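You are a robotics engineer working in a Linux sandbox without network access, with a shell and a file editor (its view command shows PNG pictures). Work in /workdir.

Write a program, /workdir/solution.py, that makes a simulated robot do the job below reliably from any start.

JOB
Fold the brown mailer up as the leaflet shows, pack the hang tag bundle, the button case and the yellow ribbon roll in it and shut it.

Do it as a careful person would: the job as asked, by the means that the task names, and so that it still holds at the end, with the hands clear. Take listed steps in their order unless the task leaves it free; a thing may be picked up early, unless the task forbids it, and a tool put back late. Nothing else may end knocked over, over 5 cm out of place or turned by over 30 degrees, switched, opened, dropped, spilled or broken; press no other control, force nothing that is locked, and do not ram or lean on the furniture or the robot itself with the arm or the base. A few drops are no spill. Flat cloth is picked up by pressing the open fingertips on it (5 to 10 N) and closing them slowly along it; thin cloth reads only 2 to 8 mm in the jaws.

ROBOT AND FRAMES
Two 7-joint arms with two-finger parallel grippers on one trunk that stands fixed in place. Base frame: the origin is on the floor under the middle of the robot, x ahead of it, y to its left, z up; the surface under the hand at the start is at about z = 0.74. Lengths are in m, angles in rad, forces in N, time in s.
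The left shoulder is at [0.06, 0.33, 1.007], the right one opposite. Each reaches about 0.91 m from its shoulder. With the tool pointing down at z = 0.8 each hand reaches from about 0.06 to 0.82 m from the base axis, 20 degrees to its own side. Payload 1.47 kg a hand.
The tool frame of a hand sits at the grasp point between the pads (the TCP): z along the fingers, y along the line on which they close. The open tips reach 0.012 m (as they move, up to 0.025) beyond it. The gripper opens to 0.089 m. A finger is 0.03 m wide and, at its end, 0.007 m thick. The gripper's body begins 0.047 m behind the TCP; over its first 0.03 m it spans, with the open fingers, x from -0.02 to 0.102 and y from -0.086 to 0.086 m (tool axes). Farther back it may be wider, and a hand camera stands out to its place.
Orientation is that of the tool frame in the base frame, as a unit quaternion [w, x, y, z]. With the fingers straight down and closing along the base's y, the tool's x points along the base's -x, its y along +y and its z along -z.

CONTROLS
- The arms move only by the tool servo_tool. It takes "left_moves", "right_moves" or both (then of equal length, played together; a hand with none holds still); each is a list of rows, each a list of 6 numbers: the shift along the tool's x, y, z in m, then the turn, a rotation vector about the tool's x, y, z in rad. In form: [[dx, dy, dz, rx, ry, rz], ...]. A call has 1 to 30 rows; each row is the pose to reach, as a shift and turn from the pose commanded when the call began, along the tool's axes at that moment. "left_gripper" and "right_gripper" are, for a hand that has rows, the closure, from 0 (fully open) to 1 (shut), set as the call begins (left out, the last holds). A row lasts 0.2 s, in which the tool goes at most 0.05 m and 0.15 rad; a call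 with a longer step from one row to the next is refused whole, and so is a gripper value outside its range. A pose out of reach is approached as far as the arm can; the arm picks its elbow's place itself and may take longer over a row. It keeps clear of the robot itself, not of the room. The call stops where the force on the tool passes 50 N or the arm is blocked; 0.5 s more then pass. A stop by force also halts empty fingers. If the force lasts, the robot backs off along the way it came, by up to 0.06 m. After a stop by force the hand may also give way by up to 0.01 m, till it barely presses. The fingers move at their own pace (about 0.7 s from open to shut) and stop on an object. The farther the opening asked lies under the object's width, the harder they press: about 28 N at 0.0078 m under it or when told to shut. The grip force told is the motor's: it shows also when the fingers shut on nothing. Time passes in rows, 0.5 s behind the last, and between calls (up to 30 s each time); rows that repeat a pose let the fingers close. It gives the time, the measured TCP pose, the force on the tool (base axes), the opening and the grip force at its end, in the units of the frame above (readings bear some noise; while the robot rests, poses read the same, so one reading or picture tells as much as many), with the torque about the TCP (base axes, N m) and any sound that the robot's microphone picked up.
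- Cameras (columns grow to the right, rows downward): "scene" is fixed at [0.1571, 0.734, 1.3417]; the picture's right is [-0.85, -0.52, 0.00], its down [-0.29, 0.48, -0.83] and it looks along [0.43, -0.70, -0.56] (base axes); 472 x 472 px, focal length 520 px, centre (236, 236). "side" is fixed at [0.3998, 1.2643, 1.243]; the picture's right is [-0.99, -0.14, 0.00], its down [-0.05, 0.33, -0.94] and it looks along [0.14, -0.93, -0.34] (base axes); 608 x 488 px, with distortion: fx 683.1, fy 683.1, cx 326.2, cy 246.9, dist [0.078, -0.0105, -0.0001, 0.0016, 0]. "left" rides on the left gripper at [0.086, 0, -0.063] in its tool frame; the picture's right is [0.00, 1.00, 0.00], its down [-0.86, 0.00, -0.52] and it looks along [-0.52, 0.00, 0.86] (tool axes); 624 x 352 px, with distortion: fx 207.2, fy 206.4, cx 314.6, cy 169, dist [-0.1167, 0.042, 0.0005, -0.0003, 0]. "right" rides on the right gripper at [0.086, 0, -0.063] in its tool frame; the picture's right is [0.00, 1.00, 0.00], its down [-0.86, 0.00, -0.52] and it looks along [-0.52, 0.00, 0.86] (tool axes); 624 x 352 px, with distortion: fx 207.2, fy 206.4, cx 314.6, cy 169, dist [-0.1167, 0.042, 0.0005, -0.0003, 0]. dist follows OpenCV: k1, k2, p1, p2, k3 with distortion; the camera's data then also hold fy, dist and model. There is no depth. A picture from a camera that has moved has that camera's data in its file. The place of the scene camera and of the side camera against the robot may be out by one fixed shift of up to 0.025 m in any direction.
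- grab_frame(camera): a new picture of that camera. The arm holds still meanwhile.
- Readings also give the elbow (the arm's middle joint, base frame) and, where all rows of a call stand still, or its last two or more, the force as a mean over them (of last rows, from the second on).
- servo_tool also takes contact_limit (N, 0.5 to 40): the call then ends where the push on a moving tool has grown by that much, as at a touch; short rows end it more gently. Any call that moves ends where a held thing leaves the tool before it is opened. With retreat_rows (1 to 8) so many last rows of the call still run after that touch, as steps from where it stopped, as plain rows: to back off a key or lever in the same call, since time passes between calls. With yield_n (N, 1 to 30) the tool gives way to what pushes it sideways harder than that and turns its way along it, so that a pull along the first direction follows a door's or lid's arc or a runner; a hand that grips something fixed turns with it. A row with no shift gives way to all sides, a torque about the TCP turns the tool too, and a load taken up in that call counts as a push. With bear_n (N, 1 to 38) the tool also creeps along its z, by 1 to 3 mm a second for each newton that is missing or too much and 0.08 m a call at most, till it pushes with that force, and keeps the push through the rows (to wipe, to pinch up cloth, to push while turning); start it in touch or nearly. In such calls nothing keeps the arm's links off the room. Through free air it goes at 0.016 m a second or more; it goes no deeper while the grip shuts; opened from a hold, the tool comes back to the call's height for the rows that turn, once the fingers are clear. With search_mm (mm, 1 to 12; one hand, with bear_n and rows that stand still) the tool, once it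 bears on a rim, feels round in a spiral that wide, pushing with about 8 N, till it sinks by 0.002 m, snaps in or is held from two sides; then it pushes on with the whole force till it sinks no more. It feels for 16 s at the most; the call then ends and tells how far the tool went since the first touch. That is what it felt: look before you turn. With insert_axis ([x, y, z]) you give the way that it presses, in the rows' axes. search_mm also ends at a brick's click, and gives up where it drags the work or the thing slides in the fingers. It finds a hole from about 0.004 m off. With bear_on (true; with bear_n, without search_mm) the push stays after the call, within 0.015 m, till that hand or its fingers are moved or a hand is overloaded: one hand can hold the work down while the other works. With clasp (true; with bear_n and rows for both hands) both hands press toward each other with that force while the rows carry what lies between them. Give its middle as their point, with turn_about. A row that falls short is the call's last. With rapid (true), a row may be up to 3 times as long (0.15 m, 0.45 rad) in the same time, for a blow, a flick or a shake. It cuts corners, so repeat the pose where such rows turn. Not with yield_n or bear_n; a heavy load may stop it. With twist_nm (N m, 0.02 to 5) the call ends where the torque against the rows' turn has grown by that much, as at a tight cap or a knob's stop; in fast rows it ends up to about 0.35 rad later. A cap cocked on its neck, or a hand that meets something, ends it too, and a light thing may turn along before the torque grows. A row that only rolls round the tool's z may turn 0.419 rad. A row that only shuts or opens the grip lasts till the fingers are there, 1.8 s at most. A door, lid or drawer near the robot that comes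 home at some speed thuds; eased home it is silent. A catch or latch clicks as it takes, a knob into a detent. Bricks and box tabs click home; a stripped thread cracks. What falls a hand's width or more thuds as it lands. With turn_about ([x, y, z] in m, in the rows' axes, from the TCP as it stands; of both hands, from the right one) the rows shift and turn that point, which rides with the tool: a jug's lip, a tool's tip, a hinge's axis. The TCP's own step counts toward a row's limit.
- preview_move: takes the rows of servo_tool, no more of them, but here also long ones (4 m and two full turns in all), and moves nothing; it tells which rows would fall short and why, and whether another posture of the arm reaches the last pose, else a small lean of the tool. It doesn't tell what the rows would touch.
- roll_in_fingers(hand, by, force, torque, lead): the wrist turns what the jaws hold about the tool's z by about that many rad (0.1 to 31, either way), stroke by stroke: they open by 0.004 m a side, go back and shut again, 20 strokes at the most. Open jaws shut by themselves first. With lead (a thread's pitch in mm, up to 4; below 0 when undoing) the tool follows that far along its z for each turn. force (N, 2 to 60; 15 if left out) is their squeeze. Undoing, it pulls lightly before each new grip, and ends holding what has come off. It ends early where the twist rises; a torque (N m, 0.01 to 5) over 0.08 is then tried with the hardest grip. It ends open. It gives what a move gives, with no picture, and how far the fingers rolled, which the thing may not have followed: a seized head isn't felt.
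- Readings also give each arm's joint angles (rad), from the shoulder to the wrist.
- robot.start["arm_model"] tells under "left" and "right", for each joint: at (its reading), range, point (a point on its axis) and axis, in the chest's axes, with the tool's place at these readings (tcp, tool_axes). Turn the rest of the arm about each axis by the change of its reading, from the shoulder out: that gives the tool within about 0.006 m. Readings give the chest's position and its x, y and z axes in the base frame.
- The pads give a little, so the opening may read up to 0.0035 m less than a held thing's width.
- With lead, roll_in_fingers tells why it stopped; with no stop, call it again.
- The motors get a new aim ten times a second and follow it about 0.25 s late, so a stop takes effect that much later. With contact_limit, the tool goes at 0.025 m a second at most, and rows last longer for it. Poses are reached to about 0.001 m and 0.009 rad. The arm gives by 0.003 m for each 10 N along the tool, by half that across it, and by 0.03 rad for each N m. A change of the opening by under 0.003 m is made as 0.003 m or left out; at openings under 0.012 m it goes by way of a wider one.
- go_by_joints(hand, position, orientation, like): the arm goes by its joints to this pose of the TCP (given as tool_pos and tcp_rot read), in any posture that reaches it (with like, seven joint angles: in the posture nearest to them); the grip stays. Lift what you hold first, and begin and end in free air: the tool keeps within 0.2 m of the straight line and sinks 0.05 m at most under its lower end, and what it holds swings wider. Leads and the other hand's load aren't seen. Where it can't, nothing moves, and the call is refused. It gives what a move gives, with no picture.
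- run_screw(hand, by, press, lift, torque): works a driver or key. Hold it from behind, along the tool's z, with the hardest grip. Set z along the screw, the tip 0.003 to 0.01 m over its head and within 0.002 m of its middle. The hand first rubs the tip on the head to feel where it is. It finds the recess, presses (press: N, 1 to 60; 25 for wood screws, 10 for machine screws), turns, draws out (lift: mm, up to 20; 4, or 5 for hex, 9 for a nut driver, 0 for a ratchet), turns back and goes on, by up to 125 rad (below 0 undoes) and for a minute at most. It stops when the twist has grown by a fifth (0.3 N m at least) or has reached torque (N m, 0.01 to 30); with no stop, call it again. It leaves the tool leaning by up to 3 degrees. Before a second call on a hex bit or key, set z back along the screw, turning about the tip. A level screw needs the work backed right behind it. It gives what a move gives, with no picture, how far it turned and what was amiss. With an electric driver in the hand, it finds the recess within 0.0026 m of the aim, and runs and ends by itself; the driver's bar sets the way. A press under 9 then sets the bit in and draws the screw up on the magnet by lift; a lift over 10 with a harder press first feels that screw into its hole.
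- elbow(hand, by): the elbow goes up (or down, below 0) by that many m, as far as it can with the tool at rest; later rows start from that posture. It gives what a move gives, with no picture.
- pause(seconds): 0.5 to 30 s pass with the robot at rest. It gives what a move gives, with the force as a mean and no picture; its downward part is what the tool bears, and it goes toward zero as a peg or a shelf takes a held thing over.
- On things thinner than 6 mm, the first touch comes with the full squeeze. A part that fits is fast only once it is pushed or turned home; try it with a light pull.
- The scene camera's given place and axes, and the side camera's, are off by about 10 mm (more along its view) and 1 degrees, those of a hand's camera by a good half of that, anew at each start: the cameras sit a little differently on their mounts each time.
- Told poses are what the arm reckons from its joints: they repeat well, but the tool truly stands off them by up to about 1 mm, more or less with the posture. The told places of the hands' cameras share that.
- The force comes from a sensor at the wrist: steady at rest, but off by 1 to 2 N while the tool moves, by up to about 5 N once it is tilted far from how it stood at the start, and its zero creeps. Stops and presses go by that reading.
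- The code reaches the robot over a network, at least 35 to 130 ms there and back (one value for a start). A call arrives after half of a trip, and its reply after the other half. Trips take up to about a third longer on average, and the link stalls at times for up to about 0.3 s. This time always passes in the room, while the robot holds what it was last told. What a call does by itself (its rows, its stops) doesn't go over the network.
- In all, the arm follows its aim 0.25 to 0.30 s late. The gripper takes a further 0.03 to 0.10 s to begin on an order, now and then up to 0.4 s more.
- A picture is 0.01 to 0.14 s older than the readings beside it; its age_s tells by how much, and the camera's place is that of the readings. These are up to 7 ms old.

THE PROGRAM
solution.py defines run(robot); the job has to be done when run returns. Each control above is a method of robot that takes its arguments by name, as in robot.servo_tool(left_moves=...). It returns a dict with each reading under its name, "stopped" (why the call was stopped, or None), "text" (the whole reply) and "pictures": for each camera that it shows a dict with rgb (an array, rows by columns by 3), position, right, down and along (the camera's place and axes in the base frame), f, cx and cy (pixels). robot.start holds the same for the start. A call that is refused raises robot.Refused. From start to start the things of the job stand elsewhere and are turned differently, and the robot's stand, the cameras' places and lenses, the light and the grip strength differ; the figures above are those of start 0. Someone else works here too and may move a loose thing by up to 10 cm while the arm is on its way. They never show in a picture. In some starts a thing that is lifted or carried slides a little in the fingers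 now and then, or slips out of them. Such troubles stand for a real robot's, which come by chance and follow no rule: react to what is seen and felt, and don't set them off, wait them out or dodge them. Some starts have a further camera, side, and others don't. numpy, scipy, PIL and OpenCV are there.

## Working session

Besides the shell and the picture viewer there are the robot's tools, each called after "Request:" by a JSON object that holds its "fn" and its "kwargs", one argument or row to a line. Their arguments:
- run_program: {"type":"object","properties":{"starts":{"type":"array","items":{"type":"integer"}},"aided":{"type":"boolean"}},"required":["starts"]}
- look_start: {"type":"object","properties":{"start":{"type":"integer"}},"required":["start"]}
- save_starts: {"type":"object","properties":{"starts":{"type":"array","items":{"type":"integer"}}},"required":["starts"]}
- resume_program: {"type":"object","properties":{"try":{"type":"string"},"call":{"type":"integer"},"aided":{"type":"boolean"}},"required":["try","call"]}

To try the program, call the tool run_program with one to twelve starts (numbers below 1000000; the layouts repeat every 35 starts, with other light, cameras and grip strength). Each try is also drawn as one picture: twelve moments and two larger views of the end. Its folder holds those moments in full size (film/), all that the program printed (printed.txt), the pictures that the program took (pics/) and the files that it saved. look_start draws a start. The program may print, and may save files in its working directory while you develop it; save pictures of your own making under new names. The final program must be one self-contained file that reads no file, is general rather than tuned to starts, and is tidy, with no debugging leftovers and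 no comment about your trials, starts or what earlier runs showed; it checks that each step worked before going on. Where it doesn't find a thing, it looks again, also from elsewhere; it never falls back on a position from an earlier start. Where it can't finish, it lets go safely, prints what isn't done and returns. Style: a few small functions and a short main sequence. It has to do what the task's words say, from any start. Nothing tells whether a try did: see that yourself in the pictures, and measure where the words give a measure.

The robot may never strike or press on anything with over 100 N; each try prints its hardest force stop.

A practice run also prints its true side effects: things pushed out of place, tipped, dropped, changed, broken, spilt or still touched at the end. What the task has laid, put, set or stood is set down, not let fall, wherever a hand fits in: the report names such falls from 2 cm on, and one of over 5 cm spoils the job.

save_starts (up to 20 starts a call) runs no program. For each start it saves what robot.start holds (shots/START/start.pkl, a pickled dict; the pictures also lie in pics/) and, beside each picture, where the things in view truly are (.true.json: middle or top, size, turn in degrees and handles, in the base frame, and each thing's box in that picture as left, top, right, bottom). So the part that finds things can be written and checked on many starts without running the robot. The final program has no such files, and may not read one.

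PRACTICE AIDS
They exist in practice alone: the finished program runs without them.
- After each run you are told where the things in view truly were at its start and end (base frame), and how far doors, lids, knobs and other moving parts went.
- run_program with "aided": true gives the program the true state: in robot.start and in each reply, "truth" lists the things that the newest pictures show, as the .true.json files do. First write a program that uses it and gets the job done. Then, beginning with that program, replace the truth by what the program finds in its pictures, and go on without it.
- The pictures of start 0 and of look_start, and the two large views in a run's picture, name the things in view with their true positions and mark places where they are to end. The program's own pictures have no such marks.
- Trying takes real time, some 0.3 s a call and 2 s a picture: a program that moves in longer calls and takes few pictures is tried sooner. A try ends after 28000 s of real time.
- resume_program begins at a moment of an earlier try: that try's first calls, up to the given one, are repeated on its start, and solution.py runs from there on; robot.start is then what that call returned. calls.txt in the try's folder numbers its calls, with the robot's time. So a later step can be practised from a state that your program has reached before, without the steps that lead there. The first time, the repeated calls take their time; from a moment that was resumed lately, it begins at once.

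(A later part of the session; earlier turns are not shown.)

```bash
cd /workdir; grep -n -A22 '== 3 ' runs/054_start24/log.txt | cut -c1-260; echo; grep -A14 '== 3 ' runs/054_start23/log.txt | cut -c1-260; echo;  grep -A12 '== 3 ' runs/054_start17/log.txt | cut -c1-260
```

```text
77:== 3 stand the front wall up after call 111 clock 227.5 real 402
78-#113 raise_front:927 l[-31  17  97]F[-0.2 -0.2  1.3]w0 r[ -30 -139   41]F[-0.  -0.4  0.3]w0 m[0 1]y0t0 
79-#114 press_down:853 l[-30  18  14]F[-0.  -0.3  1.2]w0 r[ -30 -139   42]F[ 0.2 -0.4  0.3]w0 m[0 1]y-0t0 
80-#115 press_down:854 l[-30  18   3]F[-5.3 -3.6 18.2]w0 r[ -30 -139   42]F[ 0.1 -0.3  0.3]w0 m[0 1]y-0t0 
81-   ! servo_tool stopped in row 4 (right hand): the force on the tool passed its limit at 50 N (the readings are from after the stop); the commanded pose is now the measured one
82-  #116 TROUBLE a move was cut short: stopped in row 4 (right hand): the force on the tool passed its limit at 50 N (the readings are from after the stop); the commanded pose is now the measured one
83-#116 raise_front:929 l[-29  24   4]F[-0.9 -0.3  3.6]w0 r[-18 -99  29]F[ 0.3 -0.4  0.5]w0 m[ 2 10]y-1t0 
84-#117 let_go:247 l[-29  24   4]F[ 0.7 -1.   3.2]w16 r[-18 -99  28]F[ 0.2 -0.5  0.2]w16 m[ 1 11]y-2t0 F44
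85-#118 let_go:250 l[-29  51  67]F[-0.3 -0.3  1. ]w16 r[ -17 -149   77]F[ 0.1 -0.4 -0.5]w16 m[ 2 12]y-1t0 F44
86-  look (348,42,289) o0.98 err[-1.  -0.5]0.0 
87-#126 raise_front:927 l[-29  22 103]F[-0.3 -0.1  1. ]w0 r[ -30 -139   40]F[ 0.1 -0.3  0.1]w0 m[0 1]y-0t0 
88-#127 press_down:853 l[-29  24  20]F[-0.2 -0.2  1.2]w0 r[ -30 -139   41]F[ 0.2 -0.3  0.1]w0 m[0 1]y-0t0 
89-#128 press_down:854 l[-29  24   4]F[-0.3 -0.2  3.3]w0 r[ -30 -139   41]F[ 0.1 -0.3  0.2]w0 m[0 1]y-0t0 
90-#129 raise_front:929 l[-29  24   4]F[-0.3  1.   3.4]w0 r[ -30 -122   12]F[ 0.7 -0.4 -0.1]w0 m[-1  9]y-1t0 F40
91-#133 raise_front:930 l[-29  24   4]F[-0.1  1.1  3.3]w0 r[-30 -21  33]F[ 0.6 -1.7 -0.4]w0 m[ 4 54]y-1t0 B38 F78
92-#134 raise_front:931 l[-29  24   4]F[-0.3 -0.1  3.2]w0 r[-30 -82  44]F[ 0.3 -0.1  0.3]w0 m[ 4 53]y-0t0 B38 F52
93-#135 raise_front:932 l[-29  24   4]F[-0.4 -0.4  3.5]w0 r[ -30 -106   45]F[ 0.6 -0.3  0.1]w0 m[ 4 53]y-0t0 B38 F52
94-   swing right [ 0.4 -0.2  0.1  1.8  0.   1.5  2.1] 300.4
95-  look (398,55,289) o0.98 err[-0.8  0.3]-0.1 
96-  #141 TROUBLE not folded far enough: front wall
97-#142 let_go:247 m[1 1]y0t0 
98-end real 570

== 3 stand the front wall up after call 112 clock 236.6 real 419
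#114 raise_front:927 l[-31  19  97]F[-1.7  0.4  0.6]w0 r[ -30 -139   41]F[-0.1  0.1  0.2]w0 m[-2  0]y0t0 
#115 press_down:853 l[-30  19  13]F[-1.5  0.9  0.4]w0 r[ -30 -139   41]F[0.  0.4 0.1]w0 m[-2  0]y-0t0 
#116 press_down:854 l[-31  19   3]F[-7.1 -2.3 15.4]w0 r[ -30 -139   41]F[-0.   0.4  0.1]w0 m[-2  0]y-0t0 
   ! servo_tool stopped in row 3 (right hand): the force on the tool passed its limit at 50 N (the readings are from after the stop); the commanded pose is now the measured one
  #117 TROUBLE a move was cut short: stopped in row 3 (right hand): the force on the tool passed its limit at 50 N (the readings are from after the stop); the commanded pose is now the measured one
#117 raise_front:929 l[-29  22   4]F[-2.2  1.2  2. ]w0 r[ -20 -109   34]F[0.1 0.2 0. ]w0 m[0 4]y-0t0 F42
#118 let_go:247 l[-29  22   5]F[-0.8  0.7  3.8]w16 r[ -20 -109   34]F[-0.1 -0.5  0.5]w16 m[0 6]y-1t0 F43
#119 let_go:250 l[-30  50  68]F[-1.6  0.3  0.7]w16 r[ -20 -158   83]F[0.1 0.3 0. ]w16 m[0 6]y-1t0 F42
  look (347,43,290) o0.98 err[ 1.  -1.2]0.2 
#127 raise_front:927 l[-30  21 105]F[-1.6  0.4  0.8]w0 r[ -31 -139   41]F[-0.1  0.3  0.1]w0 m[-2 -1]y-0t0 
#128 press_down:853 l[-30  22  20]F[-1.8  0.3  0.5]w0 r[ -30 -139   41]F[-0.   0.2  0.1]w0 m[-2 -1]y-0t0 
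#129 press_down:854 l[-30  22   4]F[-1.8  0.8  0.8]w0 r[ -30 -139   41]F[-0.1  0.4  0.2]w0 m[-2 -1]y-0t0 
#130 raise_front:929 l[-30  22   5]F[-1.9  0.5  0.5]w0 r[ -30 -122   12]F[-0.6 -0.1  0. ]w0 m[-2  8]y-0t0 
#134 raise_front:930 l[-30  22   4]F[-1.7  0.6  1.6]w0 r[-31 -21  34]F[-0.1 -0.6 -0.5]w0 m[ 1 62]y-1t0 B37 F67

== 3 stand the front wall up after call 95 clock 210.4 real 374
#97 raise_front:927 l[-29  19  98]F[ 0.1 -0.  -0.2]w0 r[ -31 -139   41]F[0.  0.1 0.3]w0 m[-1  0]y-0t0 
#98 press_down:853 l[-30  18  14]F[ 0.1  0.1 -0.1]w0 r[ -31 -139   41]F[0.2 0.2 0.3]w0 m[-1  0]y-0t0 
#99 press_down:854 l[-30  18   3]F[-3.8 -2.5 12.9]w0 r[ -31 -139   41]F[0.2 0.2 0.3]w0 m[-1  0]y-0t0 
#100 raise_front:929 l[-29  23   3]F[-2.2  3.5 10.5]w0 r[ -29 -121   13]F[0.1 0.3 0. ]w0 m[1 8]y-2t0 
#104 raise_front:930 l[-28  23   3]F[-2.   2.4 11. ]w0 r[-30 -20  36]F[ 1.  -1.5  3.1]w0 m[1 8]y-2t0 F134
#105 raise_front:931 l[-28  23   3]F[-1.7  2.6 10.3]w0 r[-30 -82  46]F[0.1 0.1 0.4]w0 m[2 8]y-2t0 F79
#106 raise_front:932 l[-28  23   3]F[-1.8  2.3 11.4]w0 r[ -29 -106   46]F[ 0.  -0.5 -0.3]w0 m[2 8]y-2t0 F79
   swing right [ 0.4 -0.2  0.1  1.8  0.   1.5  2.1] 250.3
  look (355,44,287) o0.98 err[ 0.8 -0.6]0.5 
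== 4 stand the back wall up after call 112 clock 253.5 real 461
#114 raise_back:938 l[-170  243   79]F[-0.3 -0.  -0.2]w0 r[176   0  96]F[-0.2 -0.2  0.6]w70 m[-1 -1]y-0t0 
#115 press_down:853 l[-169  243   78]F[-0.6 -0.1 -0.2]w0 r[176   0  12]F[-0.1 -0.1  0.5]w70 m[-1 -1]y-0t0 
```

```bash
cd /workdir; for s in 30 17 33; do echo "--- $s"; grep -A32 '== 12 ' runs/054_start$s/log.txt | cut -c1-250; done
```

```text
--- 30
== 12 fold the wings in after call 403 clock 869.6 real 1815
   swing left [ 1.8 -1.2 -1.3  1.8 -0.4  1.3 -1. ] 876.1
   swing right [ 1.9 -1.2 -1.3  1.8 -0.5  1.2 -1. ] 880.3
#406 fold_wings:1143 l[-209   53  237]F[0.8 0.7 2.1]w50 r[209  53 237]F[-0.1 -0.1 -0.7]w50 m[1 0]y0t0 Lt88 lid1 Ri94 Rt85 tuck67
#407 fold_wings:1144 l[-103   57  131]F[1.  0.8 1.4]w50 r[103  57 131]F[-0.  -0.1 -0.5]w50 m[1 0]y0t0 Lt88 lid1 Ri94 Rt85 tuck67
#408 pinch_card:835 l[-101   57  130]F[1.4 1.  1.5]w3 r[102  57 130]F[-1.5 -0.8 -0.6]w3 m[ 2 -1]y0t0 Lt88 Ri94 Rt85 tuck67
   ! servo_tool stopped in row 7 (left hand): the arm was blocked (arm near the other arm); the commanded pose is now the measured one
  #410 TROUBLE a move was cut short: stopped in row 7 (left hand): the arm was blocked (arm near the other arm); the commanded pose is now the measured one
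#410 fold_wings:1146 l[-85  35 130]F[-0.1  1.   0.2]w3 Jl[ 3.1 -0.3 -2.3  2.5  1.1 -0.7 -0.7] r[ 86  36 129]F[ 0.5 -0.7 -0.3]w3 Jr[ 3.1 -0.5 -2.1  2.3  1.2 -0.9 -0.9] m[0 1]y-1t0 wL80 Lt88 Ri94 wR79 Rt85 tuck66
#411 let_go:247 l[-85  36 129]F[-1.4  1.   0. ]w19 Jl[ 3.1 -0.3 -2.3  2.5  1.1 -0.7 -0.7] r[ 86  37 128]F[ 0.7  0.2 -0.7]w19 Jr[ 3.1 -0.5 -2.1  2.3  1.2 -0.9 -0.9] m[0 0]y-1t0 wL71 Lt88 Ri94 wR70 Rt85 tuck66
#412 let_go:250 l[-94 -16 176]F[-0.1  1.   0.1]w19 r[ 94 -15 175]F[ 0.7 -0.5 -1.8]w19 m[  4 -58]y-4t2 wL40 Lt88 lid-2 Ri94 wR46 Rt85 tuck52
#413 withdraw:236 Jl[ 3.1  0.3 -2.4  2.   2.8 -0.6 -2.4] m[  1 -23]y-1t0 eLF90 wL39 Lt88 lid-2 Ri94 wR38 Rt85 tuck53
   swing left [ 0.8 -0.  -0.4  1.7 -0.   1.5  1.9] 903.6
   swing right [ 0.7  0.1 -0.2  1.6  0.   1.5  2. ] 908.5
   swing left [ 0.8 -0.  -0.4  1.7 -0.   1.5  1.9] 912.9
  look (478,27,-90) o0.86 err[-0.6  0.9]0.1 wR55/38 wL62/39 lid0/-2 Rt90/85 Ri90/94
   swing left [ 0.7 -0.9 -0.3  2.7 -0.4  0.5  0.2] 918.1
   swing right [ 0.9 -0.8 -0.4  2.7 -0.4  0.5  0.2] 921.0
#423 fold_wings:1143 l[-142  -49  239]F[0.6 1.2 0.7]w50 r[156 -42 239]F[-0.2 -0.6 -0.7]w50 m[1 1]y-0t0 eLF90 wL39 Lt88 wR38 Rt85
#424 fold_wings:1144 l[-92  42 132]F[0.4 0.9 0.5]w50 r[ 94  44 132]F[ 0.1 -0.3 -0.7]w50 m[1 1]y-0t0 wL39 Lt88 Ri94 wR38 Rt85
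#425 pinch_card:835 l[-91  43 130]F[-0.1  1.3  0.6]w3 r[ 93  45 130]F[ 0.2 -0.5 -0.6]w3 m[0 2]y-2t0 Lt88 Ri94 Rt85
#426 fold_wings:1146 l[-81  36 129]F[ 0.7  0.7 -0.4]w3 r[ 80  36 129]F[-0.9 -0.8 -0.9]w3 m[-2  2]y-1t0 wL94 Lt88 Ri94 wR91 Rt85
#427 fold_wings:1148 l[-80   8 111]F[-0.7  0.5  0. ]w3 r[ 81  10 112]F[-0.6 -0.2  0.3]w3 m[-1  2]y-1t0 eLF90 wL94 Lt88 lid28 Ri94 wR92 Rt85
#428 release_wing:1130 l[-81   9 111]F[-2.1  0.5  0.6]w3 r[ 81   9 111]F[ 0.7 -0.5 -1. ]w16 m[0 3]y-1t0 eLF90 wL94 Lt88 lid27 Ri94 wR84 Rt85
   ! servo_tool None right hand out of reach, approached as far as the arm can: row 3 (row 3: the arm would meet the robot's body; short by 0.011 m and 0.017 rad)
  #429 TROUBLE a move was cut short: out of reach
#429 release_wing:1131 l[-80   8 111]F[-0.7  0.4  0.6]w3 r[ 81 -15 118]F[ 0.1 -0.1 -0.7]w16 m[0 2]y-2t0 eLF90 wL94 Lt88 lid27 Ri94 wR84 Rt85
#430 let_go:247 l[-81   9 111]F[-1.1  0.7  0.6]w19 r[ 81 -15 118]F[ 0.3 -0.3 -0.9]w32 m[0 1]y-1t0 eLF90 wL83 Lt88 lid18 Ri94 wR74 Rt85
#431 let_go:250 l[-78 -58 130]F[-0.9  0.9  0.5]w19 r[ 80 -83 136]F[ 0.2 -0.2 -0.3]w32 m[ 13 -36]y1t0 F90 eLF90 wL53 Lt88 lid11 wR48 Rt85
   ! servo_tool None left hand out of reach, approached as far as the arm can: row 3 (row 3: the arm would meet the other arm; short by 0.032 m and 0.0 rad)
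  #432 TROUBLE a move was cut short: out of reach
   swing left [ 0.5 -0.1 -0.1  1.8 -0.   1.5  1.9] 945.0
   swing right [ 0.8 -0.  -0.4  1.7 -0.   1.5  2.1] 948.8
--- 17
== 12 fold the wings in after call 369 clock 821.9 real 1718
   swing left [ 1.8 -1.2 -1.3  1.9 -0.5  1.3 -1. ] 829.3
   swing right [ 1.9 -1.2 -1.3  1.8 -0.5  1.2 -1. ] 833.4
#372 fold_wings:1143 l[-209   55  238]F[ 0.6  0.2 -0.1]w50 r[209  54 238]F[0.4 0.4 0.5]w50 m[-1 -1]y-0t0 Lt88 Ri94 Ro90 Rt85 tuck67
#373 fold_wings:1144 l[-103   58  132]F[0.5 0.2 0.1]w50 r[103  58 132]F[0.1 0.5 0.9]w50 m[-1 -1]y-0t0 Lt88 Ri94 Ro90 Rt85 tuck67
#374 pinch_card:835 l[-102   58  130]F[-0.6  0.   0. ]w3 r[102  57 131]F[1.5 0.2 0.7]w3 m[-1  0]y-0t0 Lt88 Ri94 Ro90 Rt85 tuck67
   ! servo_tool None left hand out of reach, approached as far as the arm can: row 7 (row 7: the arm would meet the other arm; short by 0.003 m and 0.07 rad) right hand out of reach, approached as far as the arm can: row 7 (row 7: the arm would meet 
  #376 TROUBLE a move was cut short: out of reach
#376 fold_wings:1146 l[-85  36 129]F[-2.7  0.8  0. ]w3 Jl[ 3.1 -0.4 -2.2  2.4  1.2 -0.8 -0.8] r[ 85  36 130]F[1.9 0.2 2.6]w3 Jr[ 3.1 -0.6 -2.1  2.3  1.2 -1.  -0.9] m[1 1]y1t0 wL82 Lt88 Ri94 wR84 Ro90 Rt85 tuck66
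#377 let_go:247 l[-85  37 129]F[-0.7  0.7  0.4]w19 Jl[ 3.1 -0.4 -2.2  2.4  1.2 -0.8 -0.8] r[ 85  37 129]F[ 1.3 -0.  -0.3]w19 Jr[ 3.1 -0.6 -2.1  2.3  1.2 -1.  -0.9] m[1 1]y1t0 wL73 Lt88 Ri94 wR74 Ro90 Rt85 tuck66
#378 let_go:250 l[-92 -15 176]F[-0.3  0.3 -0.9]w19 r[ 90 -15 176]F[ 1.2  0.1 -0.1]w19 m[  0 -52]y1t5 wL53 Lt88 lid-3 Ri94 wR59 Rt85 tuck51
   ! servo_tool None left hand out of reach, approached as far as the arm can: row 1 (row 1: the arm would meet the other arm; short by 0.019 m and 0.0 rad)
  #379 TROUBLE a move was cut short: out of reach
   swing left [ 1.1 -0.  -0.8  1.7 -0.   1.5  1.9] 854.9
   swing right [ 0.6  0.1 -0.1  1.6  0.   1.5  2. ] 859.1
   swing left [ 1.1 -0.  -0.8  1.7 -0.   1.5  1.9] 864.1
  look (517,-60,-91) o0.88 err[ 1.1 -1.6]-0.1 wR46/44 lid-1/-1 wL24/40 Rt91/85 Ri90/94 Ro94/90
#387 centre:825 r[  0 -58  79]F[ 0.  -0.2  0.2]w33 m[-2 -1]y-0t0 eLF90 Lt88 Ri94 Ro90 Rt85 tuck56
#388 centre:826 r[ -2 -52  48]F[ 0.9  4.9 13.1]w35 m[-2 -1]y-0t0 eLF90 Lt88 Ri94 Ro90 Rt85
#389 pinch_card:835 r[ -3 -56  51]F[ 1.9 -4.5 22.2]w3 m[-3  3]y-0t0 eLF90 Lt88 Ri94 Ro90 Rt85
#390 centre:828 r[-84 -81  51]F[ 6.   1.6 18.9]w3 m[-84 -21]y0t0 eLF90 Lt88 Ri94 Ro90 Rt85
#391 centre:829 r[-83 -80  51]F[-0.5 -0.   1.8]w30 m[-84 -21]y0t0 eLF90 Lt88 Ri94 Ro90 Rt85
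   swing left [ 0.6 -0.1 -0.2  1.7 -0.   1.5  2. ] 881.6
  look (498,24,-91) o0.89 err[ 0.  -0.7]0.3 wL25/40 Rt91/85 Ri90/94
   swing left [ 1.5 -1.2 -1.1  2.3 -0.6  0.9 -0.5] 890.6
   swing right [ 1.  -0.8 -0.7  2.6 -0.4  0.5 -0.1] 893.8
#400 fold_wings:1143 l[-197    6  238]F[0.5 0.5 0. ]w50 r[170 -32 238]F[0.9 0.3 0.1]w50 m[-1  0]y-0t0 wL40 Lt88 Ri94 Rt85 tuck56
#401 fold_wings:1144 l[-102   51  132]F[0.6 0.8 0.2]w50 r[ 97  44 132]F[0.2 0.  0.2]w50 m[-1  0]y-0t0 wL40 Lt88 Ri94 Rt85 tuck56
#402 pinch_card:835 l[-100   51  131]F[2.  0.9 0.3]w3 r[ 96  45 131]F[-1.1 -0.5  0.3]w3 m[0 0]y-0t0 Lt88 Ri94 Rt85 tuck56
   ! servo_tool stopped in row 2 (left hand): the arm was blocked (arm near the other arm); the commanded pose is now the measured one
  #404 TROUBLE a move was cut short: stopped in row 2 (left hand): the arm was blocked (arm near the other arm); the commanded pose is now the measured one
#404 fold_wings:1146 l[-83  35 130]F[ 1.1 -0.2  0. ]w3 r[ 82  36 130]F[-0.2  0.6  0.2]w3 Jr[ 3.1 -0.8 -1.9  2.2  1.2 -1.3 -1. ] m[0 0]y-0t0 wL88 Lt88 lid2 Ri94 wR89 Rt85 tuck56
#405 let_go:247 l[-83  36 129]F[-0.5  1.   0.1]w19 r[ 82  36 130]F[ 1.2 -0.2 -0.4]w19 Jr[ 3.1 -0.8 -1.9  2.2  1.2 -1.3 -1. ] m[0 0]y-0t0 wL78 Lt88 lid2 Ri94 wR80 Rt85 tuck56
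--- 33
== 12 fold the wings in after call 392 clock 844.4 real 1794
   swing left [ 1.8 -1.2 -1.2  1.9 -0.5  1.3 -1. ] 851.5
   swing right [ 1.9 -1.2 -1.3  1.9 -0.5  1.2 -1. ] 855.8
#395 fold_wings:1143 l[-209   56  238]F[-0.3  0.1 -1.5]w50 r[209  56 237]F[-0.8  1.6  0.8]w50 m[-2  1]y-0t0 lid0 Rt81 tuck67
#396 fold_wings:1144 l[-103   58  132]F[-0.1  0.1 -1.6]w50 r[103  58 131]F[-0.5  2.   0.7]w50 m[-2  1]y-0t0 lid0 Ri99 Rt81 tuck67
#397 pinch_card:835 l[-102   57  130]F[ 0.   0.1 -1.4]w3 r[102  58 130]F[-0.5  2.1  0.7]w3 m[-2 -1]y-0t0 Ri99 Rt81 tuck67
   ! servo_tool stopped in row 7 (left hand): the arm was blocked (arm near the other arm); the commanded pose is now the measured one
  #399 TROUBLE a move was cut short: stopped in row 7 (left hand): the arm was blocked (arm near the other arm); the commanded pose is now the measured one
#399 fold_wings:1146 l[-86  35 130]F[-2.2 -0.5 -0.9]w3 Jl[ 3.1 -0.3 -2.2  2.5  1.1 -0.7 -0.7] r[ 84  35 130]F[ 2.8 -1.  -1. ]w3 Jr[ 3.1 -0.5 -2.1  2.4  1.2 -0.9 -0.9] m[-1 -1]y1t0 wL80 Ri99 wR82 Rt81 tuck67
#400 let_go:247 l[-86  36 130]F[-2.   0.1 -2.3]w19 Jl[ 3.1 -0.3 -2.2  2.5  1.1 -0.7 -0.7] r[ 85  36 129]F[ 2.3 -0.3 -0.9]w19 Jr[ 3.1 -0.5 -2.1  2.4  1.2 -0.9 -0.9] m[ 0 -1]y1t0 wL70 Ri99 wR72 Rt81 tuck67
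#401 let_go:250 l[-94 -15 177]F[-1.5 -0.1 -2.2]w19 r[ 92 -16 176]F[ 2.  -0.7 -1.1]w19 m[ -4 -46]y1t7 wL52 lid-2 Ri99 wR54 Rt81 tuck53
#402 withdraw:236 Jl[ 3.1  0.3 -2.4  2.   2.8 -0.6 -2.4] m[-9 -4]y1t18 wL40 lid-5 Ri99 wR41 Rt81 tuck46
   swing left [ 0.4 -0.1  0.   1.7  0.   1.5  1.9] 881.0
   swing right [ 0.8  0.  -0.3  1.7  0.   1.5  2. ] 885.9
   swing right [ 0.8  0.  -0.3  1.7  0.   1.5  2. ] 890.3
  look (568,2,-147) o0.91 err[-0.8 -1.6]0.3 tuck64/54 wR39/40 lid-3/0 Rt90/81 wL40/39 Ri90/99 eRF85/90
#412 centre:825 r[ -1 -58  80]F[-0.3 -0.3  0. ]w33 Jr[ 0.5  0.6  0.2  1.6 -0.1  1.  -3. ] m[-2 -1]y0t0 eLF90 lid0 eRF90 Ri99 Rt81 tuck54
#413 centre:826 r[ -4 -56  45]F[-0.8  2.9  9. ]w35 m[-2 -1]y0t0 F88 eLF90 lid0 eRF90 Ri99 Rt81
#414 pinch_card:835 r[ -2 -61  43]F[-0.1 -2.1  6. ]w3 Jr[ 0.5  0.7  0.2  1.6 -0.2  0.9 -3. ] m[-2 -3]y-0t0 eLF90 eRF90 Ri99 Rt81
#418 centre:828 r[100 -94  43]F[ 0.3 -0.7  8.2]w3 m[ 51 -62]y57t0 eLF90 eRF90 Ri99 Rt81
#419 centre:829 r[101 -94  42]F[-0.2 -0.3 -0.3]w30 m[ 52 -62]y57t0 eLF90 eRF90 Ri99 Rt81
   swing right [ 1.   0.  -0.6  1.6  0.   1.5  2. ] 931.2
   swing right [ 1.   0.  -0.6  1.6  0.   1.5  2. ] 936.0
  look (491,24,-90) o0.86 err[-0.3 -1.8]-0.1 Rt90/81 Ri90/99
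   swing left [ 1.1 -1.  -0.9  2.5 -0.4  0.7 -0.4] 941.5
   swing right [ 1.1 -0.8 -0.8  2.6 -0.3  0.6 -0.4] 945.0
#429 fold_wings:1143 l[-181  -20  238]F[-0.8  0.3 -1.5]w50 r[180 -21 238]F[ 0.8  0.6 -0.1]w50 m[-2  0]y0t0 eLF90 eRF90 Ri99 Rt81
#430 fold_wings:1144 l[-98  47 132]F[-0.6  0.1 -1.8]w50 r[ 98  47 131]F[ 0.6  0.7 -0.2]w50 m[-2  0]y0t0 Ri99 Rt81
#431 pinch_card:835 l[-97  47 130]F[-0.6  0.1 -1.6]w3 r[ 97  47 130]F[ 0.3  0.9 -0.3]w3 m[-1  0]y0t0 Ri99 Rt81
#432 fold_wings:1146 l[-81  36 129]F[-1.3  0.6 -1.4]w3 r[ 81  36 129]F[ 1.8 -0.8 -1.2]w3 m[0 0]y0t0 wL92 lid3 Ri99 wR93 Rt81
#433 fold_wings:1148 l[-81   9 112]F[-0.5  1.5  0.2]w3 r[ 81   9 111]F[ 1.3 -1.9 -1.2]w3 m[0 1]y0t0 eLF90 wL92 lid29 eRF90 Ri99 wR93 Rt81
#434 release_wing:1130 l[-81   9 112]F[-0.6  1.   0.9]w3 r[ 81   9 111]F[ 2.3 -1.5 -0.6]w16 m[0 1]y0t0 eLF90 wL92 lid29 eRF90 Ri99 wR85 Rt81
#435 release_wing:1131 l[-81   9 112]F[-1.2  0.6  1.5]w3 r[ 82 -49 127]F[ 1.4 -1.3 -1. ]w16 m[-1  0]y-0t0 eLF90 wL93 lid29 eRF90 wR85 Rt81
```

```bash
cd /workdir; diff parts_053/5_fold.py parts/5_fold.py; diff parts_053/1_base.py parts/1_base.py; for s in 17 33 2; do echo "--- $s"; grep -A18 '== 12 ' runs/053_start$s/log.txt | cut -c1-220; done; grep -A8 '== 3 ' runs/053_start24/log.txt | cut -c1-220
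```

```text
67c67
< def centre(job):
---
> def centre(job, y=MIDDLE):
69c69
<     arms, goal = job.arms, Mailer(max(490, job.edge + 85), MIDDLE, -90, job.box.folds)
---
>     arms, goal = job.arms, Mailer(max(490, job.edge + 85), y, -90, job.box.folds)
71a72
>     s = 1 if job.box.place[1] + y < 200 else -1
73,74c74,75
<     def on_wall(box, height):
<         return box.pose((0, -59, height), -Z, X)
---
>     def on_wall(box, height, out=0):
>         return box.pose((0, -59 - out, height), -Z, s * X)
76,80c77,82
<     arms.enter({1: on_wall(job.box, 80)}, grip={1: 34})
<     arms.move({1: on_wall(job.box, 38)}, step=10)
<     pinch_card(arms, 1)
<     arms.move({1: on_wall(goal, 39)}, step=15, turn=4.5)
<     arms.grip({1: 30})
---
>     out = 45 * cs(job.box.folds['front wall'])[0]
>     arms.enter({s: on_wall(job.box, 80, out)}, grip={s: 34})
>     arms.move({s: [on_wall(job.box, 42, out), on_wall(job.box, 38)]}, step=10)
>     pinch_card(arms, s)
>     arms.move({s: on_wall(goal, 39)}, step=15, turn=4.5)
>     arms.grip({s: 30})
181,183c183,185
<     arms.move({1: [under_front(box, angle) for angle in np.linspace(30, 149, 13)]}, step=6, wait=40)
<     arms.move({1: [under_front(box, angle, push=0) for angle in range(140, 69, -10)] + [under_front(box, 70, push=-25)]},
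<               step=12)
---
>     arms.move({1: [under_front(box, angle) for angle in np.linspace(30, 141, 13)]}, step=6, wait=40)
>     arms.move({1: [under_front(box, angle, push=0) for angle in range(130, 69, -10)]}, step=12)
>     arms.move({1: under_front(box, 70, push=-25)})
245a248,249
>     # The shoulder is turned round first, or the hand would dip on its way to the side.
>     arms.swing(side, arms.aim[side], SHOULDER_POSTURE)
339a344,348
> def backstop(box, gap):
>     """Open left fingers behind the back wall."""
>     return box.pose((0, 60.5 + gap, 30), rot(-12 * X) @ lean(30, 180), Y, tip(70, -15))
> 
> 
404a414,415
>     arms.enter({-1: raised(backstop(box, 30), 60)}, grip={-1: 70})
>     arms.move({-1: [backstop(box, 15), backstop(box, 0.5)]}, step=10)
411a423
>     arms.move({1: raised(arms.aim[1], 40), -1: backstop(box, 20)}, step=12)
25a26
> SHOULDER_POSTURE = [-2.1, 0, 2.5, 1.69, 0, 1.48, 1.99]
127,128c128,130
< def within_reach(side, pose):
<     """Shift a pose sideways if the arm would be folded too tightly or stretched too far."""
---
> def within_reach(side, pose, ends):
>     """Shift a pose on the way between two ends sideways if the arm would be too cramped or too stretched."""
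>     reaches = [np.linalg.norm(stretch(side, end)) for end in ends]
130,131c132,133
<     too_near = np.sqrt(max(0, 245 ** 2 - y * y - z * z)) - x
<     too_far = np.hypot(x, y) - np.sqrt(702 ** 2 - z * z)
---
>     too_near = np.sqrt(max(0, min(245, min(reaches) - 10) ** 2 - y * y - z * z)) - x
>     too_far = np.hypot(x, y) - np.sqrt(max(702, *reaches) ** 2 - z * z)
181c183
<         rows = [{s: within_reach(s, p) for s, p in row.items()} for row in way] + [end] * (wait + 1)
---
>         rows = [{s: within_reach(s, row[s], (self.aim[s], end[s])) for s in row} for row in way] + [end] * (wait + 1)
218c220
<             self.swing(s, aloft(poses[s], SAFE_HEIGHT + 50), joints)
---
>             self.swing(s, aloft(poses[s], SAFE_HEIGHT + 70), joints)
--- 17
== 12 fold the wings in after call 364 clock 825.1 real 1379
   swing left [ 2.  -1.4 -1.2  1.6 -0.7  1.6 -0.8] 831.8
   swing right [ 2.1 -1.2 -1.4  1.6 -0.5  1.4 -0.9] 836.0
#367 fold_wings:1112 l[-209   86  236]F[ 0.5  0.1 -0.2]w50 r[209  86 236]F[0.3 0.2 0.7]w50 m[0 0]y0t0 
#368 fold_wings:1113 l[-103   70  131]F[0.5 0.3 0. ]w50 r[103  70 131]F[0.1 0.1 0.6]w50 m[0 0]y0t0 
#369 pinch_card:811 l[-102   70  129]F[ 0.6  0.4 -0.2]w3 r[101  70 129]F[ 0.2 -0.1  0.7]w3 m[ 0 -3]y-0t3 lid-6
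#371 fold_wings:1115 l[-81  36 129]F[ 1.8  0.3 -0.1]w3 r[ 81  36 130]F[-1.2  0.   0.4]w3 m[0 0]y-1t0 wL93 wR92 tuck64
#372 fold_wings:1117 l[-81   9 111]F[ 0.4  0.1 -0.2]w3 r[ 81   9 113]F[-0.2  1.1  2.2]w3 m[0 2]y-0t0 eLF90 wL93 lid28 wR93
#373 release_wing:1099 l[-81   9 111]F[-0.7  0.   1.2]w3 r[ 81   9 112]F[ 1.3  0.2 -0.7]w16 m[0 2]y-0t0 eLF90 wL93 lid28 wR85
#374 release_wing:1100 l[-81   9 112]F[-0.2  0.4  1. ]w3 r[ 82 -48 127]F[ 0.3 -0.   0. ]w16 m[0 1]y0t0 eLF90 wL93 lid28 wR84 tuck63
#375 release_wing:1101 l[-81   9 112]F[0.1 0.7 1. ]w3 r[200 -19 220]F[0.  0.2 0.1]w16 m[1 2]y0t0 B91 F89 eLF90 wL93 lid28 wR84 tuck63
   swing right [ 0.5  0.1  0.   1.6 -0.   1.5  2. ] 863.2
#379 fold_wings:1119 l[-81   9 112]F[0.  0.6 0.7]w3 r[ 15   2 197]F[0.2 0.2 0.3]w0 m[1 3]y0t0 B91 F90 eLF90 wL92 lid28 wR84 tuck63
#380 fold_wings:1120 l[-81   9 112]F[0.  0.9 0.3]w3 r[ 15   2 166]F[ 0.1 -0.1  1.5]w0 m[0 3]y1t0 B91 F90 eLF90 wL92 lid28 wR84 tuck63
#381 release_wing:1099 l[-81  10 112]F[-0.2  0.4  0.4]w16 r[ 15   2 166]F[-0.2  0.5  1.7]w0 m[0 3]y1t0 B91 F90 eLF90 wL85 lid28 wR84 tuck63
#382 release_wing:1100 l[-82 -48 127]F[0.6 0.3 0.4]w16 r[ 14   2 167]F[-0.4 -0.2  3.4]w0 m[1 2]y1t0 F90 eLF90 wL84 lid26 wR84 tuck63
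#383 release_wing:1101 l[-200  -20  219]F[0.2 0.3 0.3]w16 r[ 14   2 167]F[-0.1 -0.4  4.4]w0 m[1 2]y1t0 B91 F90 wL84 lid26 wR84 tuck64
   swing left [ 0.4 -0.  -0.1  1.7 -0.   1.5  1.9] 883.2
#388 fold_wings:1122 r[ 15 -31 140]F[ 0.2 -1.3  3.6]w0 m[0 3]y1t0 B91 F90 wL88 lid49 wR88 tuck64
--- 33
== 12 fold the wings in after call 442 clock 949.7 real 1551
   swing left [ 2.  -1.4 -1.2  1.6 -0.7  1.5 -0.8] 957.3
   swing right [ 2.1 -1.2 -1.4  1.6 -0.5  1.4 -0.9] 961.4
#445 fold_wings:1112 l[-209   86  235]F[-0.4  0.1 -1.5]w50 r[208  86 235]F[-1.1  1.9  0.8]w50 m[0 0]y0t0 
#446 fold_wings:1113 l[-103   69  131]F[-0.3  0.  -1.6]w50 r[103  69 131]F[-1.   1.8  0.7]w50 m[0 0]y0t0 
#447 pinch_card:811 l[-101   69  129]F[-0.2 -0.1 -1.6]w3 r[101  69 129]F[-1.5  2.2  0.8]w3 m[ 0 -3]y0t3 lid-6
#449 fold_wings:1115 l[-81  37 129]F[-2.3  0.4 -1.7]w3 r[ 81  36 130]F[ 3.2 -0.8 -0.5]w3 m[-1  0]y-1t0 wL93 wR92 tuck63
#450 fold_wings:1117 l[-82   9 112]F[-1.5  0.7 -1.5]w3 r[ 81  10 113]F[ 2.8 -0.7  1.9]w3 m[0 1]y-0t0 eLF90 wL93 lid28 wR93
#451 release_wing:1099 l[-82   9 112]F[-1.3  0.8  0.8]w3 r[ 81  10 112]F[ 2.2 -1.9 -1.3]w16 m[0 1]y-0t0 eLF90 wL93 lid28 wR85
#452 release_wing:1100 l[-81   9 112]F[-1.5  0.2 -0.1]w3 r[ 82 -49 127]F[ 1.4 -1.4 -0.9]w16 m[0 0]y-0t0 eLF90 wL94 lid28 wR84 tuck63
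#453 release_wing:1101 l[-81   9 112]F[-1.1  0.3  0. ]w3 r[199 -20 219]F[ 0.9 -0.7 -1.1]w16 m[0 0]y-0t0 B91 F90 eLF90 wL93 lid28 wR84 tuck63
   swing right [ 0.4  0.1  0.   1.6 -0.   1.5  2. ] 990.3
#457 fold_wings:1119 l[-81   9 112]F[-2.  -0.2  0.7]w3 r[ 14   2 197]F[-0.8  0.4 -0.2]w0 m[0 1]y1t0 B91 F90 eLF90 wL93 lid28 wR84 tuck63
#458 fold_wings:1120 l[-81   9 112]F[-1.4  0.7 -0.3]w3 r[ 15   2 166]F[-0.5  0.7  1.3]w0 m[0 1]y1t0 B91 F90 eLF90 wL93 lid28 wR84 tuck63
#459 release_wing:1099 l[-81  10 112]F[-1.6  0.1 -2. ]w16 r[ 15   2 166]F[-0.8  1.4  1.7]w0 m[0 1]y1t0 B91 F90 eLF90 wL85 lid28 wR84 tuck63
#460 release_wing:1100 l[-83 -48 127]F[-0.7  0.6 -1.8]w16 r[ 15   2 167]F[-0.9  0.9  2.7]w0 m[1 1]y1t0 F90 eLF90 wL84 lid27 wR83 tuck63
#461 release_wing:1101 l[-200  -20  220]F[-0.7  0.2 -1.9]w16 r[ 15   2 167]F[0.  0.5 3.2]w0 m[1 1]y1t0 B91 F90 wL84 lid27 wR83 tuck63
   swing left [ 0.5 -0.  -0.1  1.7 -0.   1.5  1.9] 1010.7
#466 fold_wings:1122 r[ 15 -31 139]F[-0.1 -1.4  3.5]w0 m[0 1]y1t0 B91 F90 wL88 lid49 wR88 tuck63
--- 2
== 12 fold the wings in after call 361 clock 824.9 real 1366
   swing left [ 2.1 -1.4 -1.2  1.5 -0.7  1.6 -0.9] 832.4
   swing right [ 2.2 -1.3 -1.4  1.5 -0.6  1.4 -0.9] 836.5
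#364 fold_wings:1112 l[-209   86  236]F[0.6 0.8 0.6]w50 r[209  86 236]F[-0.3  0.1 -0.6]w50 m[0 0]y0t0 
#365 fold_wings:1113 l[-102   69  131]F[0.6 1.3 0.8]w50 r[103  69 131]F[-0.2  0.2 -0.5]w50 m[0 0]y0t0 
#366 pinch_card:811 l[-101   69  129]F[0.8 1.2 0.8]w3 r[102  69 129]F[-0.4  0.1 -0.6]w3 m[ 0 -3]y0t2 lid-6
#368 fold_wings:1115 l[-82  37 131]F[-8.3  0.6  4.1]w4 r[ 83  38 131]F[6.9 2.  2.6]w4 m[ 1 -2]y1t0 wL91 wR92
#369 fold_wings:1117 l[-82  11 115]F[-3.4  1.4  8. ]w3 r[ 82  11 115]F[ 4.1 -0.8  4.1]w3 m[1 1]y1t0 wL92 wR93
#370 release_wing:1099 l[-81  11 115]F[-1.2  2.3  6.8]w3 r[ 81  10 112]F[ 0.4  0.5 -0.4]w16 m[1 1]y1t0 wL92 wR88
#371 release_wing:1100 l[-81  10 115]F[-0.8  1.5  7.2]w3 r[ 83 -49 127]F[-0.6 -0.3 -0.6]w16 m[2 1]y1t0 wL92 lid26 wR83
#372 release_wing:1101 l[-81  10 115]F[-0.4  1.9  6.5]w3 r[201 -20 219]F[-0.3 -0.3 -0.5]w16 m[2 1]y1t0 B91 F90 wL92 lid26 wR83
   swing right [ 0.5  0.1  0.   1.5 -0.   1.5  2. ] 864.9
#376 fold_wings:1119 l[-81  10 115]F[-0.5  1.4  6.8]w3 r[ 15   2 197]F[-0.4 -0.1 -0.3]w0 m[2 1]y1t0 B91 F90 wL92 lid26 wR83
#377 fold_wings:1120 l[-81  10 115]F[0.3 2.4 6.2]w3 r[ 15   2 167]F[ 0.5 -1.   1.6]w0 m[2 1]y1t0 B91 F90 wL92 lid26 wR83
#378 release_wing:1099 l[-81  11 116]F[-0.2  1.4  0.6]w16 r[ 15   2 167]F[-0.2 -0.1  2.4]w0 m[2 1]y2t0 B91 F90 wL84 lid26 wR83
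#379 release_wing:1100 l[-82 -49 127]F[0.4 1.  0.2]w16 r[ 15   2 167]F[-0.7 -0.2  2.8]w0 m[2 1]y2t0 F90 wL82 lid26 wR83
#380 release_wing:1101 l[-200  -19  220]F[0.  1.4 1.6]w16 r[ 15   2 167]F[-0.6 -0.5  3.5]w0 m[2 1]y2t0 B91 F90 wL82 lid26 wR83
   swing left [ 0.5  0.  -0.2  1.7 -0.   1.5  1.9] 886.1
#385 fold_wings:1122 r[ 15 -32 139]F[ 0.4 -1.8  3.2]w0 m[2 3]y2t0 B91 F90 wL88 lid48 wR88
== 3 stand the front wall up after call 109 clock 221.1 real 375
#111 raise_front:903 l[-29  19  99]F[-0.3 -0.1  1.1]w0 r[ -30 -139   40]F[-0.  -0.3  0. ]w0 m[0 0]y0t0 
#112 press_down:829 l[-30  19  15]F[-0.1 -0.3  1. ]w0 r[ -30 -139   41]F[ 0.4 -0.1  0.1]w0 m[0 0]y0t0 
#113 press_down:830 l[-30  19   4]F[-3.5 -2.5 12.8]w0 r[ -30 -139   41]F[ 0.3 -0.1  0. ]w0 m[0 0]y0t0 
#114 raise_front:905 l[-28  23   4]F[-1.3  3.5  9.8]w0 r[ -30 -121   13]F[ 0.7 -0.2  0. ]w0 m[ 3 16]y-1t0 
#118 raise_front:906 l[-28  23   4]F[-1.1  3.1 10.1]w0 r[-30 -16  31]F[ 0.8 -2.2  4.9]w0 m[ 3 16]y-1t0 F135
#119 raise_front:907 l[-28  23   4]F[-1.2  2.8 10.4]w0 r[ -30 -106   46]F[ 0.2 -0.3  0.6]w0 m[ 2 15]y-1t0 F80
   swing right [ 0.4 -0.2  0.1  1.8  0.   1.5  2.1] 261.6
  look (352,46,-71) o0.98 err[-1.2 -0.4]0.4 
```

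```bash
cd /workdir; cat tools/kin.py tools/mock.py; sed -n 1,60p tools/scan3.py; sed -n 112,122p runs/054_start24/calls.txt | cut -c1-400
```

```text
import numpy as np,pickle
from scipy.spatial.transform import Rotation as Rot
def rodr(a,t):
    K=np.array([[0,-a[2],a[1]],[a[2],0,-a[0]],[-a[1],a[0],0]]); return np.eye(3)+np.sin(t)*K+(1-np.cos(t))*K@K
def rlog(R):
    v=np.array([R[2,1]-R[1,2],R[0,2]-R[2,0],R[1,0]-R[0,1]])/2; s=np.linalg.norm(v); a=np.arctan2(s,(np.trace(R)-1)/2)
    return v*a/s if s>1e-6 else (v if a<1 else Rot.from_matrix(R).as_rotvec())
class Arm:
    def __init__(a,m):
        a.q0=np.array(m['at']); a.P=np.array(m['point'])+(0,0,1.007); a.A=np.array(m['axis']); a.A/=np.linalg.norm(a.A,axis=1)[:,None]
        a.p=np.array(m['tcp'])+(0,0,1.007); a.R=Rot.from_matrix(np.array(m['tool_axes']).T).as_matrix(); a.lim=np.array(m['range'])
    def fk(a,q):
        R=np.eye(3); t=np.zeros(3); P=[];A=[]
        for i in range(7):
            P.append(R@a.P[i]+t); A.append(R@a.A[i]); Q=rodr(a.A[i],q[i]-a.q0[i]); t=t+R@(a.P[i]-Q@a.P[i]); R=R@Q
        p=R@a.p+t; P=np.array(P); A=np.array(A)
        return p,R@a.R,np.vstack([np.cross(A,p-P).T,A.T]),P
    def ik(a,q,p,R,null=None,W=np.ones(7),it=12,lam=1e-4):
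        q=q.copy()
        for i in range(it):
            x,Q,J,_=a.fk(q); e=np.r_[p-x,rlog(R@Q.T)]
            if np.abs(e).max()<2e-5 and i>0: break
            Ji=W[:,None]*J.T@np.linalg.inv(J*W@J.T+lam*np.eye(6)*(0.1)); d=Ji@e
            if null is not None and i==0: d+=(np.eye(7)-Ji@J)@null(q)
            q=np.clip(q+d*min(1,0.3/np.abs(d).max()),a.lim[:,0],a.lim[:,1])
        return q,np.abs(e).max()
def swivel(a,q,s):
    P=a.fk(q)[3]; S=P[0]; u=P[5]-S; u/=np.linalg.norm(u); up=np.array([0,0,1.])-u*u[2]; up/=np.linalg.norm(up)
    e=P[3]-S; return np.degrees(np.arctan2(s*e@np.cross(u,up),e@up))
def at_swivel(a,q,p,R,s,sw):
    q,_=a.ik(q,p,R,it=60)
    for i in range(60):
        d=sw-swivel(a,q,s)
        if abs(d)<1: break
        nv=np.linalg.svd(a.fk(q)[2])[2][-1]; g=(swivel(a,q+0.01*nv,s)-swivel(a,q,s))/0.01
        q,_=a.ik(q+nv*np.clip(d/g,-0.2,0.2),p,R)
    return q
"""Kinematic mock of the robot: least-norm IK along the rows."""
import sys,glob,pickle,numpy as np
sys.path.insert(0,'/workdir/tools')
from kin import Arm,rodr,swivel,at_swivel
exec(''.join(open(f).read() for f in sorted(glob.glob('/workdir/parts/[0-9]_*.py'))),globals())
np.set_printoptions(precision=2,suppress=True,linewidth=200)
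class Mock:
    class Refused(Exception): pass
    def __init__(m,start=33):
        m.start=pickle.load(open(f'/workdir/shots/{start}/start.pkl','rb'))
        m.A={h:Arm(m.start['arm_model'][h]) for h in('left','right')}; m.q={h:np.array(m.start[h+'_joint angles']) for h in m.A}
        m.cmd={h:m.A[h].fk(m.q[h])[:2] for h in m.A}; m.trace=[]; m.rows=0; m.w={h:.089 for h in m.A}; m.gbj=0; m.swings=[]
        m.start={**m.start,**m.rd()}
    def rd(m):
        r=dict(stopped=None,text='',heard=None)
        for h in m.A:
            p,R=m.cmd[h]; r[h+'_tool_pos']=p; r[h+'_tcp_rot']=np.roll(Rotation.from_matrix(R).as_quat(),1); r[h+'_joint angles']=m.q[h]; r[h+'_gripper_width']=m.w[h]; r[h+'_wrist_force']=np.zeros(3)
        return r
    def where(m):
        f=sys._getframe(1)
        while f.f_code.co_name in('where','servo_tool','go_by_joints','call','play','move','grip','enter','swing','<dictcomp>','press_down','pinch_card'): f=f.f_back
        return f'{f.f_code.co_name}:{f.f_lineno}'
    def servo_tool(m,**k):
        w=m.where()
        for h in m.A:
            if h+'_moves' not in k: continue
            if h+'_gripper' in k: m.w[h]=.089*(1-k[h+'_gripper'])
            p0,R0=m.cmd[h]; last=None
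            for row in k[h+'_moves']:
                if row==last: continue
                last=row; p,R=p0+R0@row[:3],R0@Rotation.from_rotvec(row[3:]).as_matrix(); q0=m.q[h]
                m.q[h],e=m.A[h].ik(q0,p,R); m.trace.append((w,h,m.q[h],e,np.abs(m.q[h]-q0).max()))
            m.cmd[h]=p,R
        m.rows+=len(k.get('left_moves') or k['right_moves'])+2.5+.6
        r=m.rd()
        if k.get('contact_limit')==3.5: r['stopped']='as was asked'
        if 'press_side_home' in w: r['heard']='click'
        return r
    def go_by_joints(m,hand,position,orientation,like):
        p,R=np.array(position),Rotation.from_quat(np.roll(orientation,-1)).as_matrix(); q=np.array(like,float)
        for i in range(4): q,e=m.A[hand].ik(q,p,R,it=60,null=lambda q:0.5*(like-q))
        q0=m.q[hand]; P=[m.A[hand].fk(q0+t*(q-q0)) for t in np.linspace(0,1,21)]; T=np.array([x[0] for x in P])*1e3-TABLE
        low=min((x[0]+x[1]@c)[2] for x in P for c in np.array([(0,.05,.025),(0,-.05,.025),(.11,0,-.06),(0,.09,-.06),(0,-.09,-.06)]))*1e3-740
        m.swings.append(f'{hand} {m.where()} {T[0].round()}->{T[10].round()}->{T[-1].round()} low{low:.0f} dq{np.abs(q-q0).max():.1f}')
        m.trace.append((m.where()+'G',hand,q,e,0)); m.q[hand]=q; m.cmd[hand]=p,R; m.rows+=12; m.gbj+=1
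        return m.rd()
def check_card(*a): pass
def check_held(*a): pass
def _look(self,folds=None):
    self.arms.withdraw(self.box.place); self.box=self.box.moved(folds=folds)
Job.look=_look
def state(k,edge=315,dx=0,dy=0,dyaw=0):
    f={}
    for s in STEPS[:k]: f.update(s[2])
    b=at_edge(edge) if k<5 else Mailer(max(490,edge+85),MIDDLE,-90)
    return b.moved((dx,dy),dyaw,f)
def step(k,edge=315,fn=None,**kw):
    m=Mock(); job=Job(m); job.edge=edge; job.box=state(k,edge,**kw); job.arms.withdraw(job.box.place); m.trace=[]; m.rows=0; m.swings=[]
    (fn or STEPS[k][1])(job); job.look(STEPS[k][2]); return m
def show(m,hands=('left','right')):
    for h in hands:
        T=[t for t in m.trace if t[1]==h]
        for i,t in enumerate(T):
            if i+1==len(T) or T[i+1][0]!=t[0]:
                S=[u for u in T if u[0]==t[0]]
                print(h[0],t[0].ljust(22),t[2],f'sw{swivel(m.A[h],t[2],1 if h=="right" else -1):.0f} dq{max(u[4] for u in S):.2f}','ERR%.3f'%max(u[3] for u in S) if max(u[3] for u in S)>1e-3 else '')
def margin(m,h):
    T=[t for t in m.trace if t[1]==h]; lim=m.A[h].lim
    if not T: return '-'
    M=np.array([np.minimum(t[2]-lim[:,0],lim[:,1]-t[2]) for t in T]); i,j=np.unravel_index(M.argmin(),M.shape); k=np.argmax([t[4] for t in T])
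    return f"{h[0]}: j{j+1} {M.min():.2f}@{T[i][0]} dq{T[k][4]:.2f}@{T[k][0]}"+(' ERR%.3f'%max(t[3] for t in T) if max(t[3] for t in T)>1e-3 else '')
if __name__=='__main__':
    m=step(int(sys.argv[1]),*map(int,sys.argv[2:])); show(m); print(m.rows*.2,'s',*m.swings,sep='\n')
import mock; from mock import *
def elb(m,h):
    T=[t for t in m.trace if t[1]==h]
    if not T: return ''
    E=np.array([m.A[h].fk(t[2])[3][3] for t in T])*1e3-TABLE
    return f' elb z{E[:,2].min():.0f} y{np.abs(E[:,1]).min():.0f}'
if __name__=='__main__':
  for k in map(int,sys.argv[1].split(',')):
    for e,dx,dy,dw in (((265,0,0,0),(365,0,0,0),(465,0,0,0)) if k<5 else ((315,-20,20,5),(315,15,-20,-5),(465,0,0,0))):
        m=step(k,e,dx=dx,dy=dy,dyaw=dw); W=[t for t in m.trace if 'withdraw' in t[0] and t[3]>1e-3]; m.trace=[t for t in m.trace if 'withdraw' not in t[0]]
        print(k,e,margin(m,'left'),elb(m,'left'),'|',margin(m,'right'),elb(m,'right'),'W!'+W[0][1] if W else '',f'{m.rows*.2:.0f}s')
112 233.5 s servo_tool
113 238.1 s servo_tool
114 239.8 s servo_tool
115 241.2 s servo_tool
116 242.5 s servo_tool
117 244.6 s servo_tool
118 246.6 s servo_tool
119 251.5 s servo_tool
120 256.2 s servo_tool
121 258.4 s servo_tool
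122 259.4 s servo_tool
```

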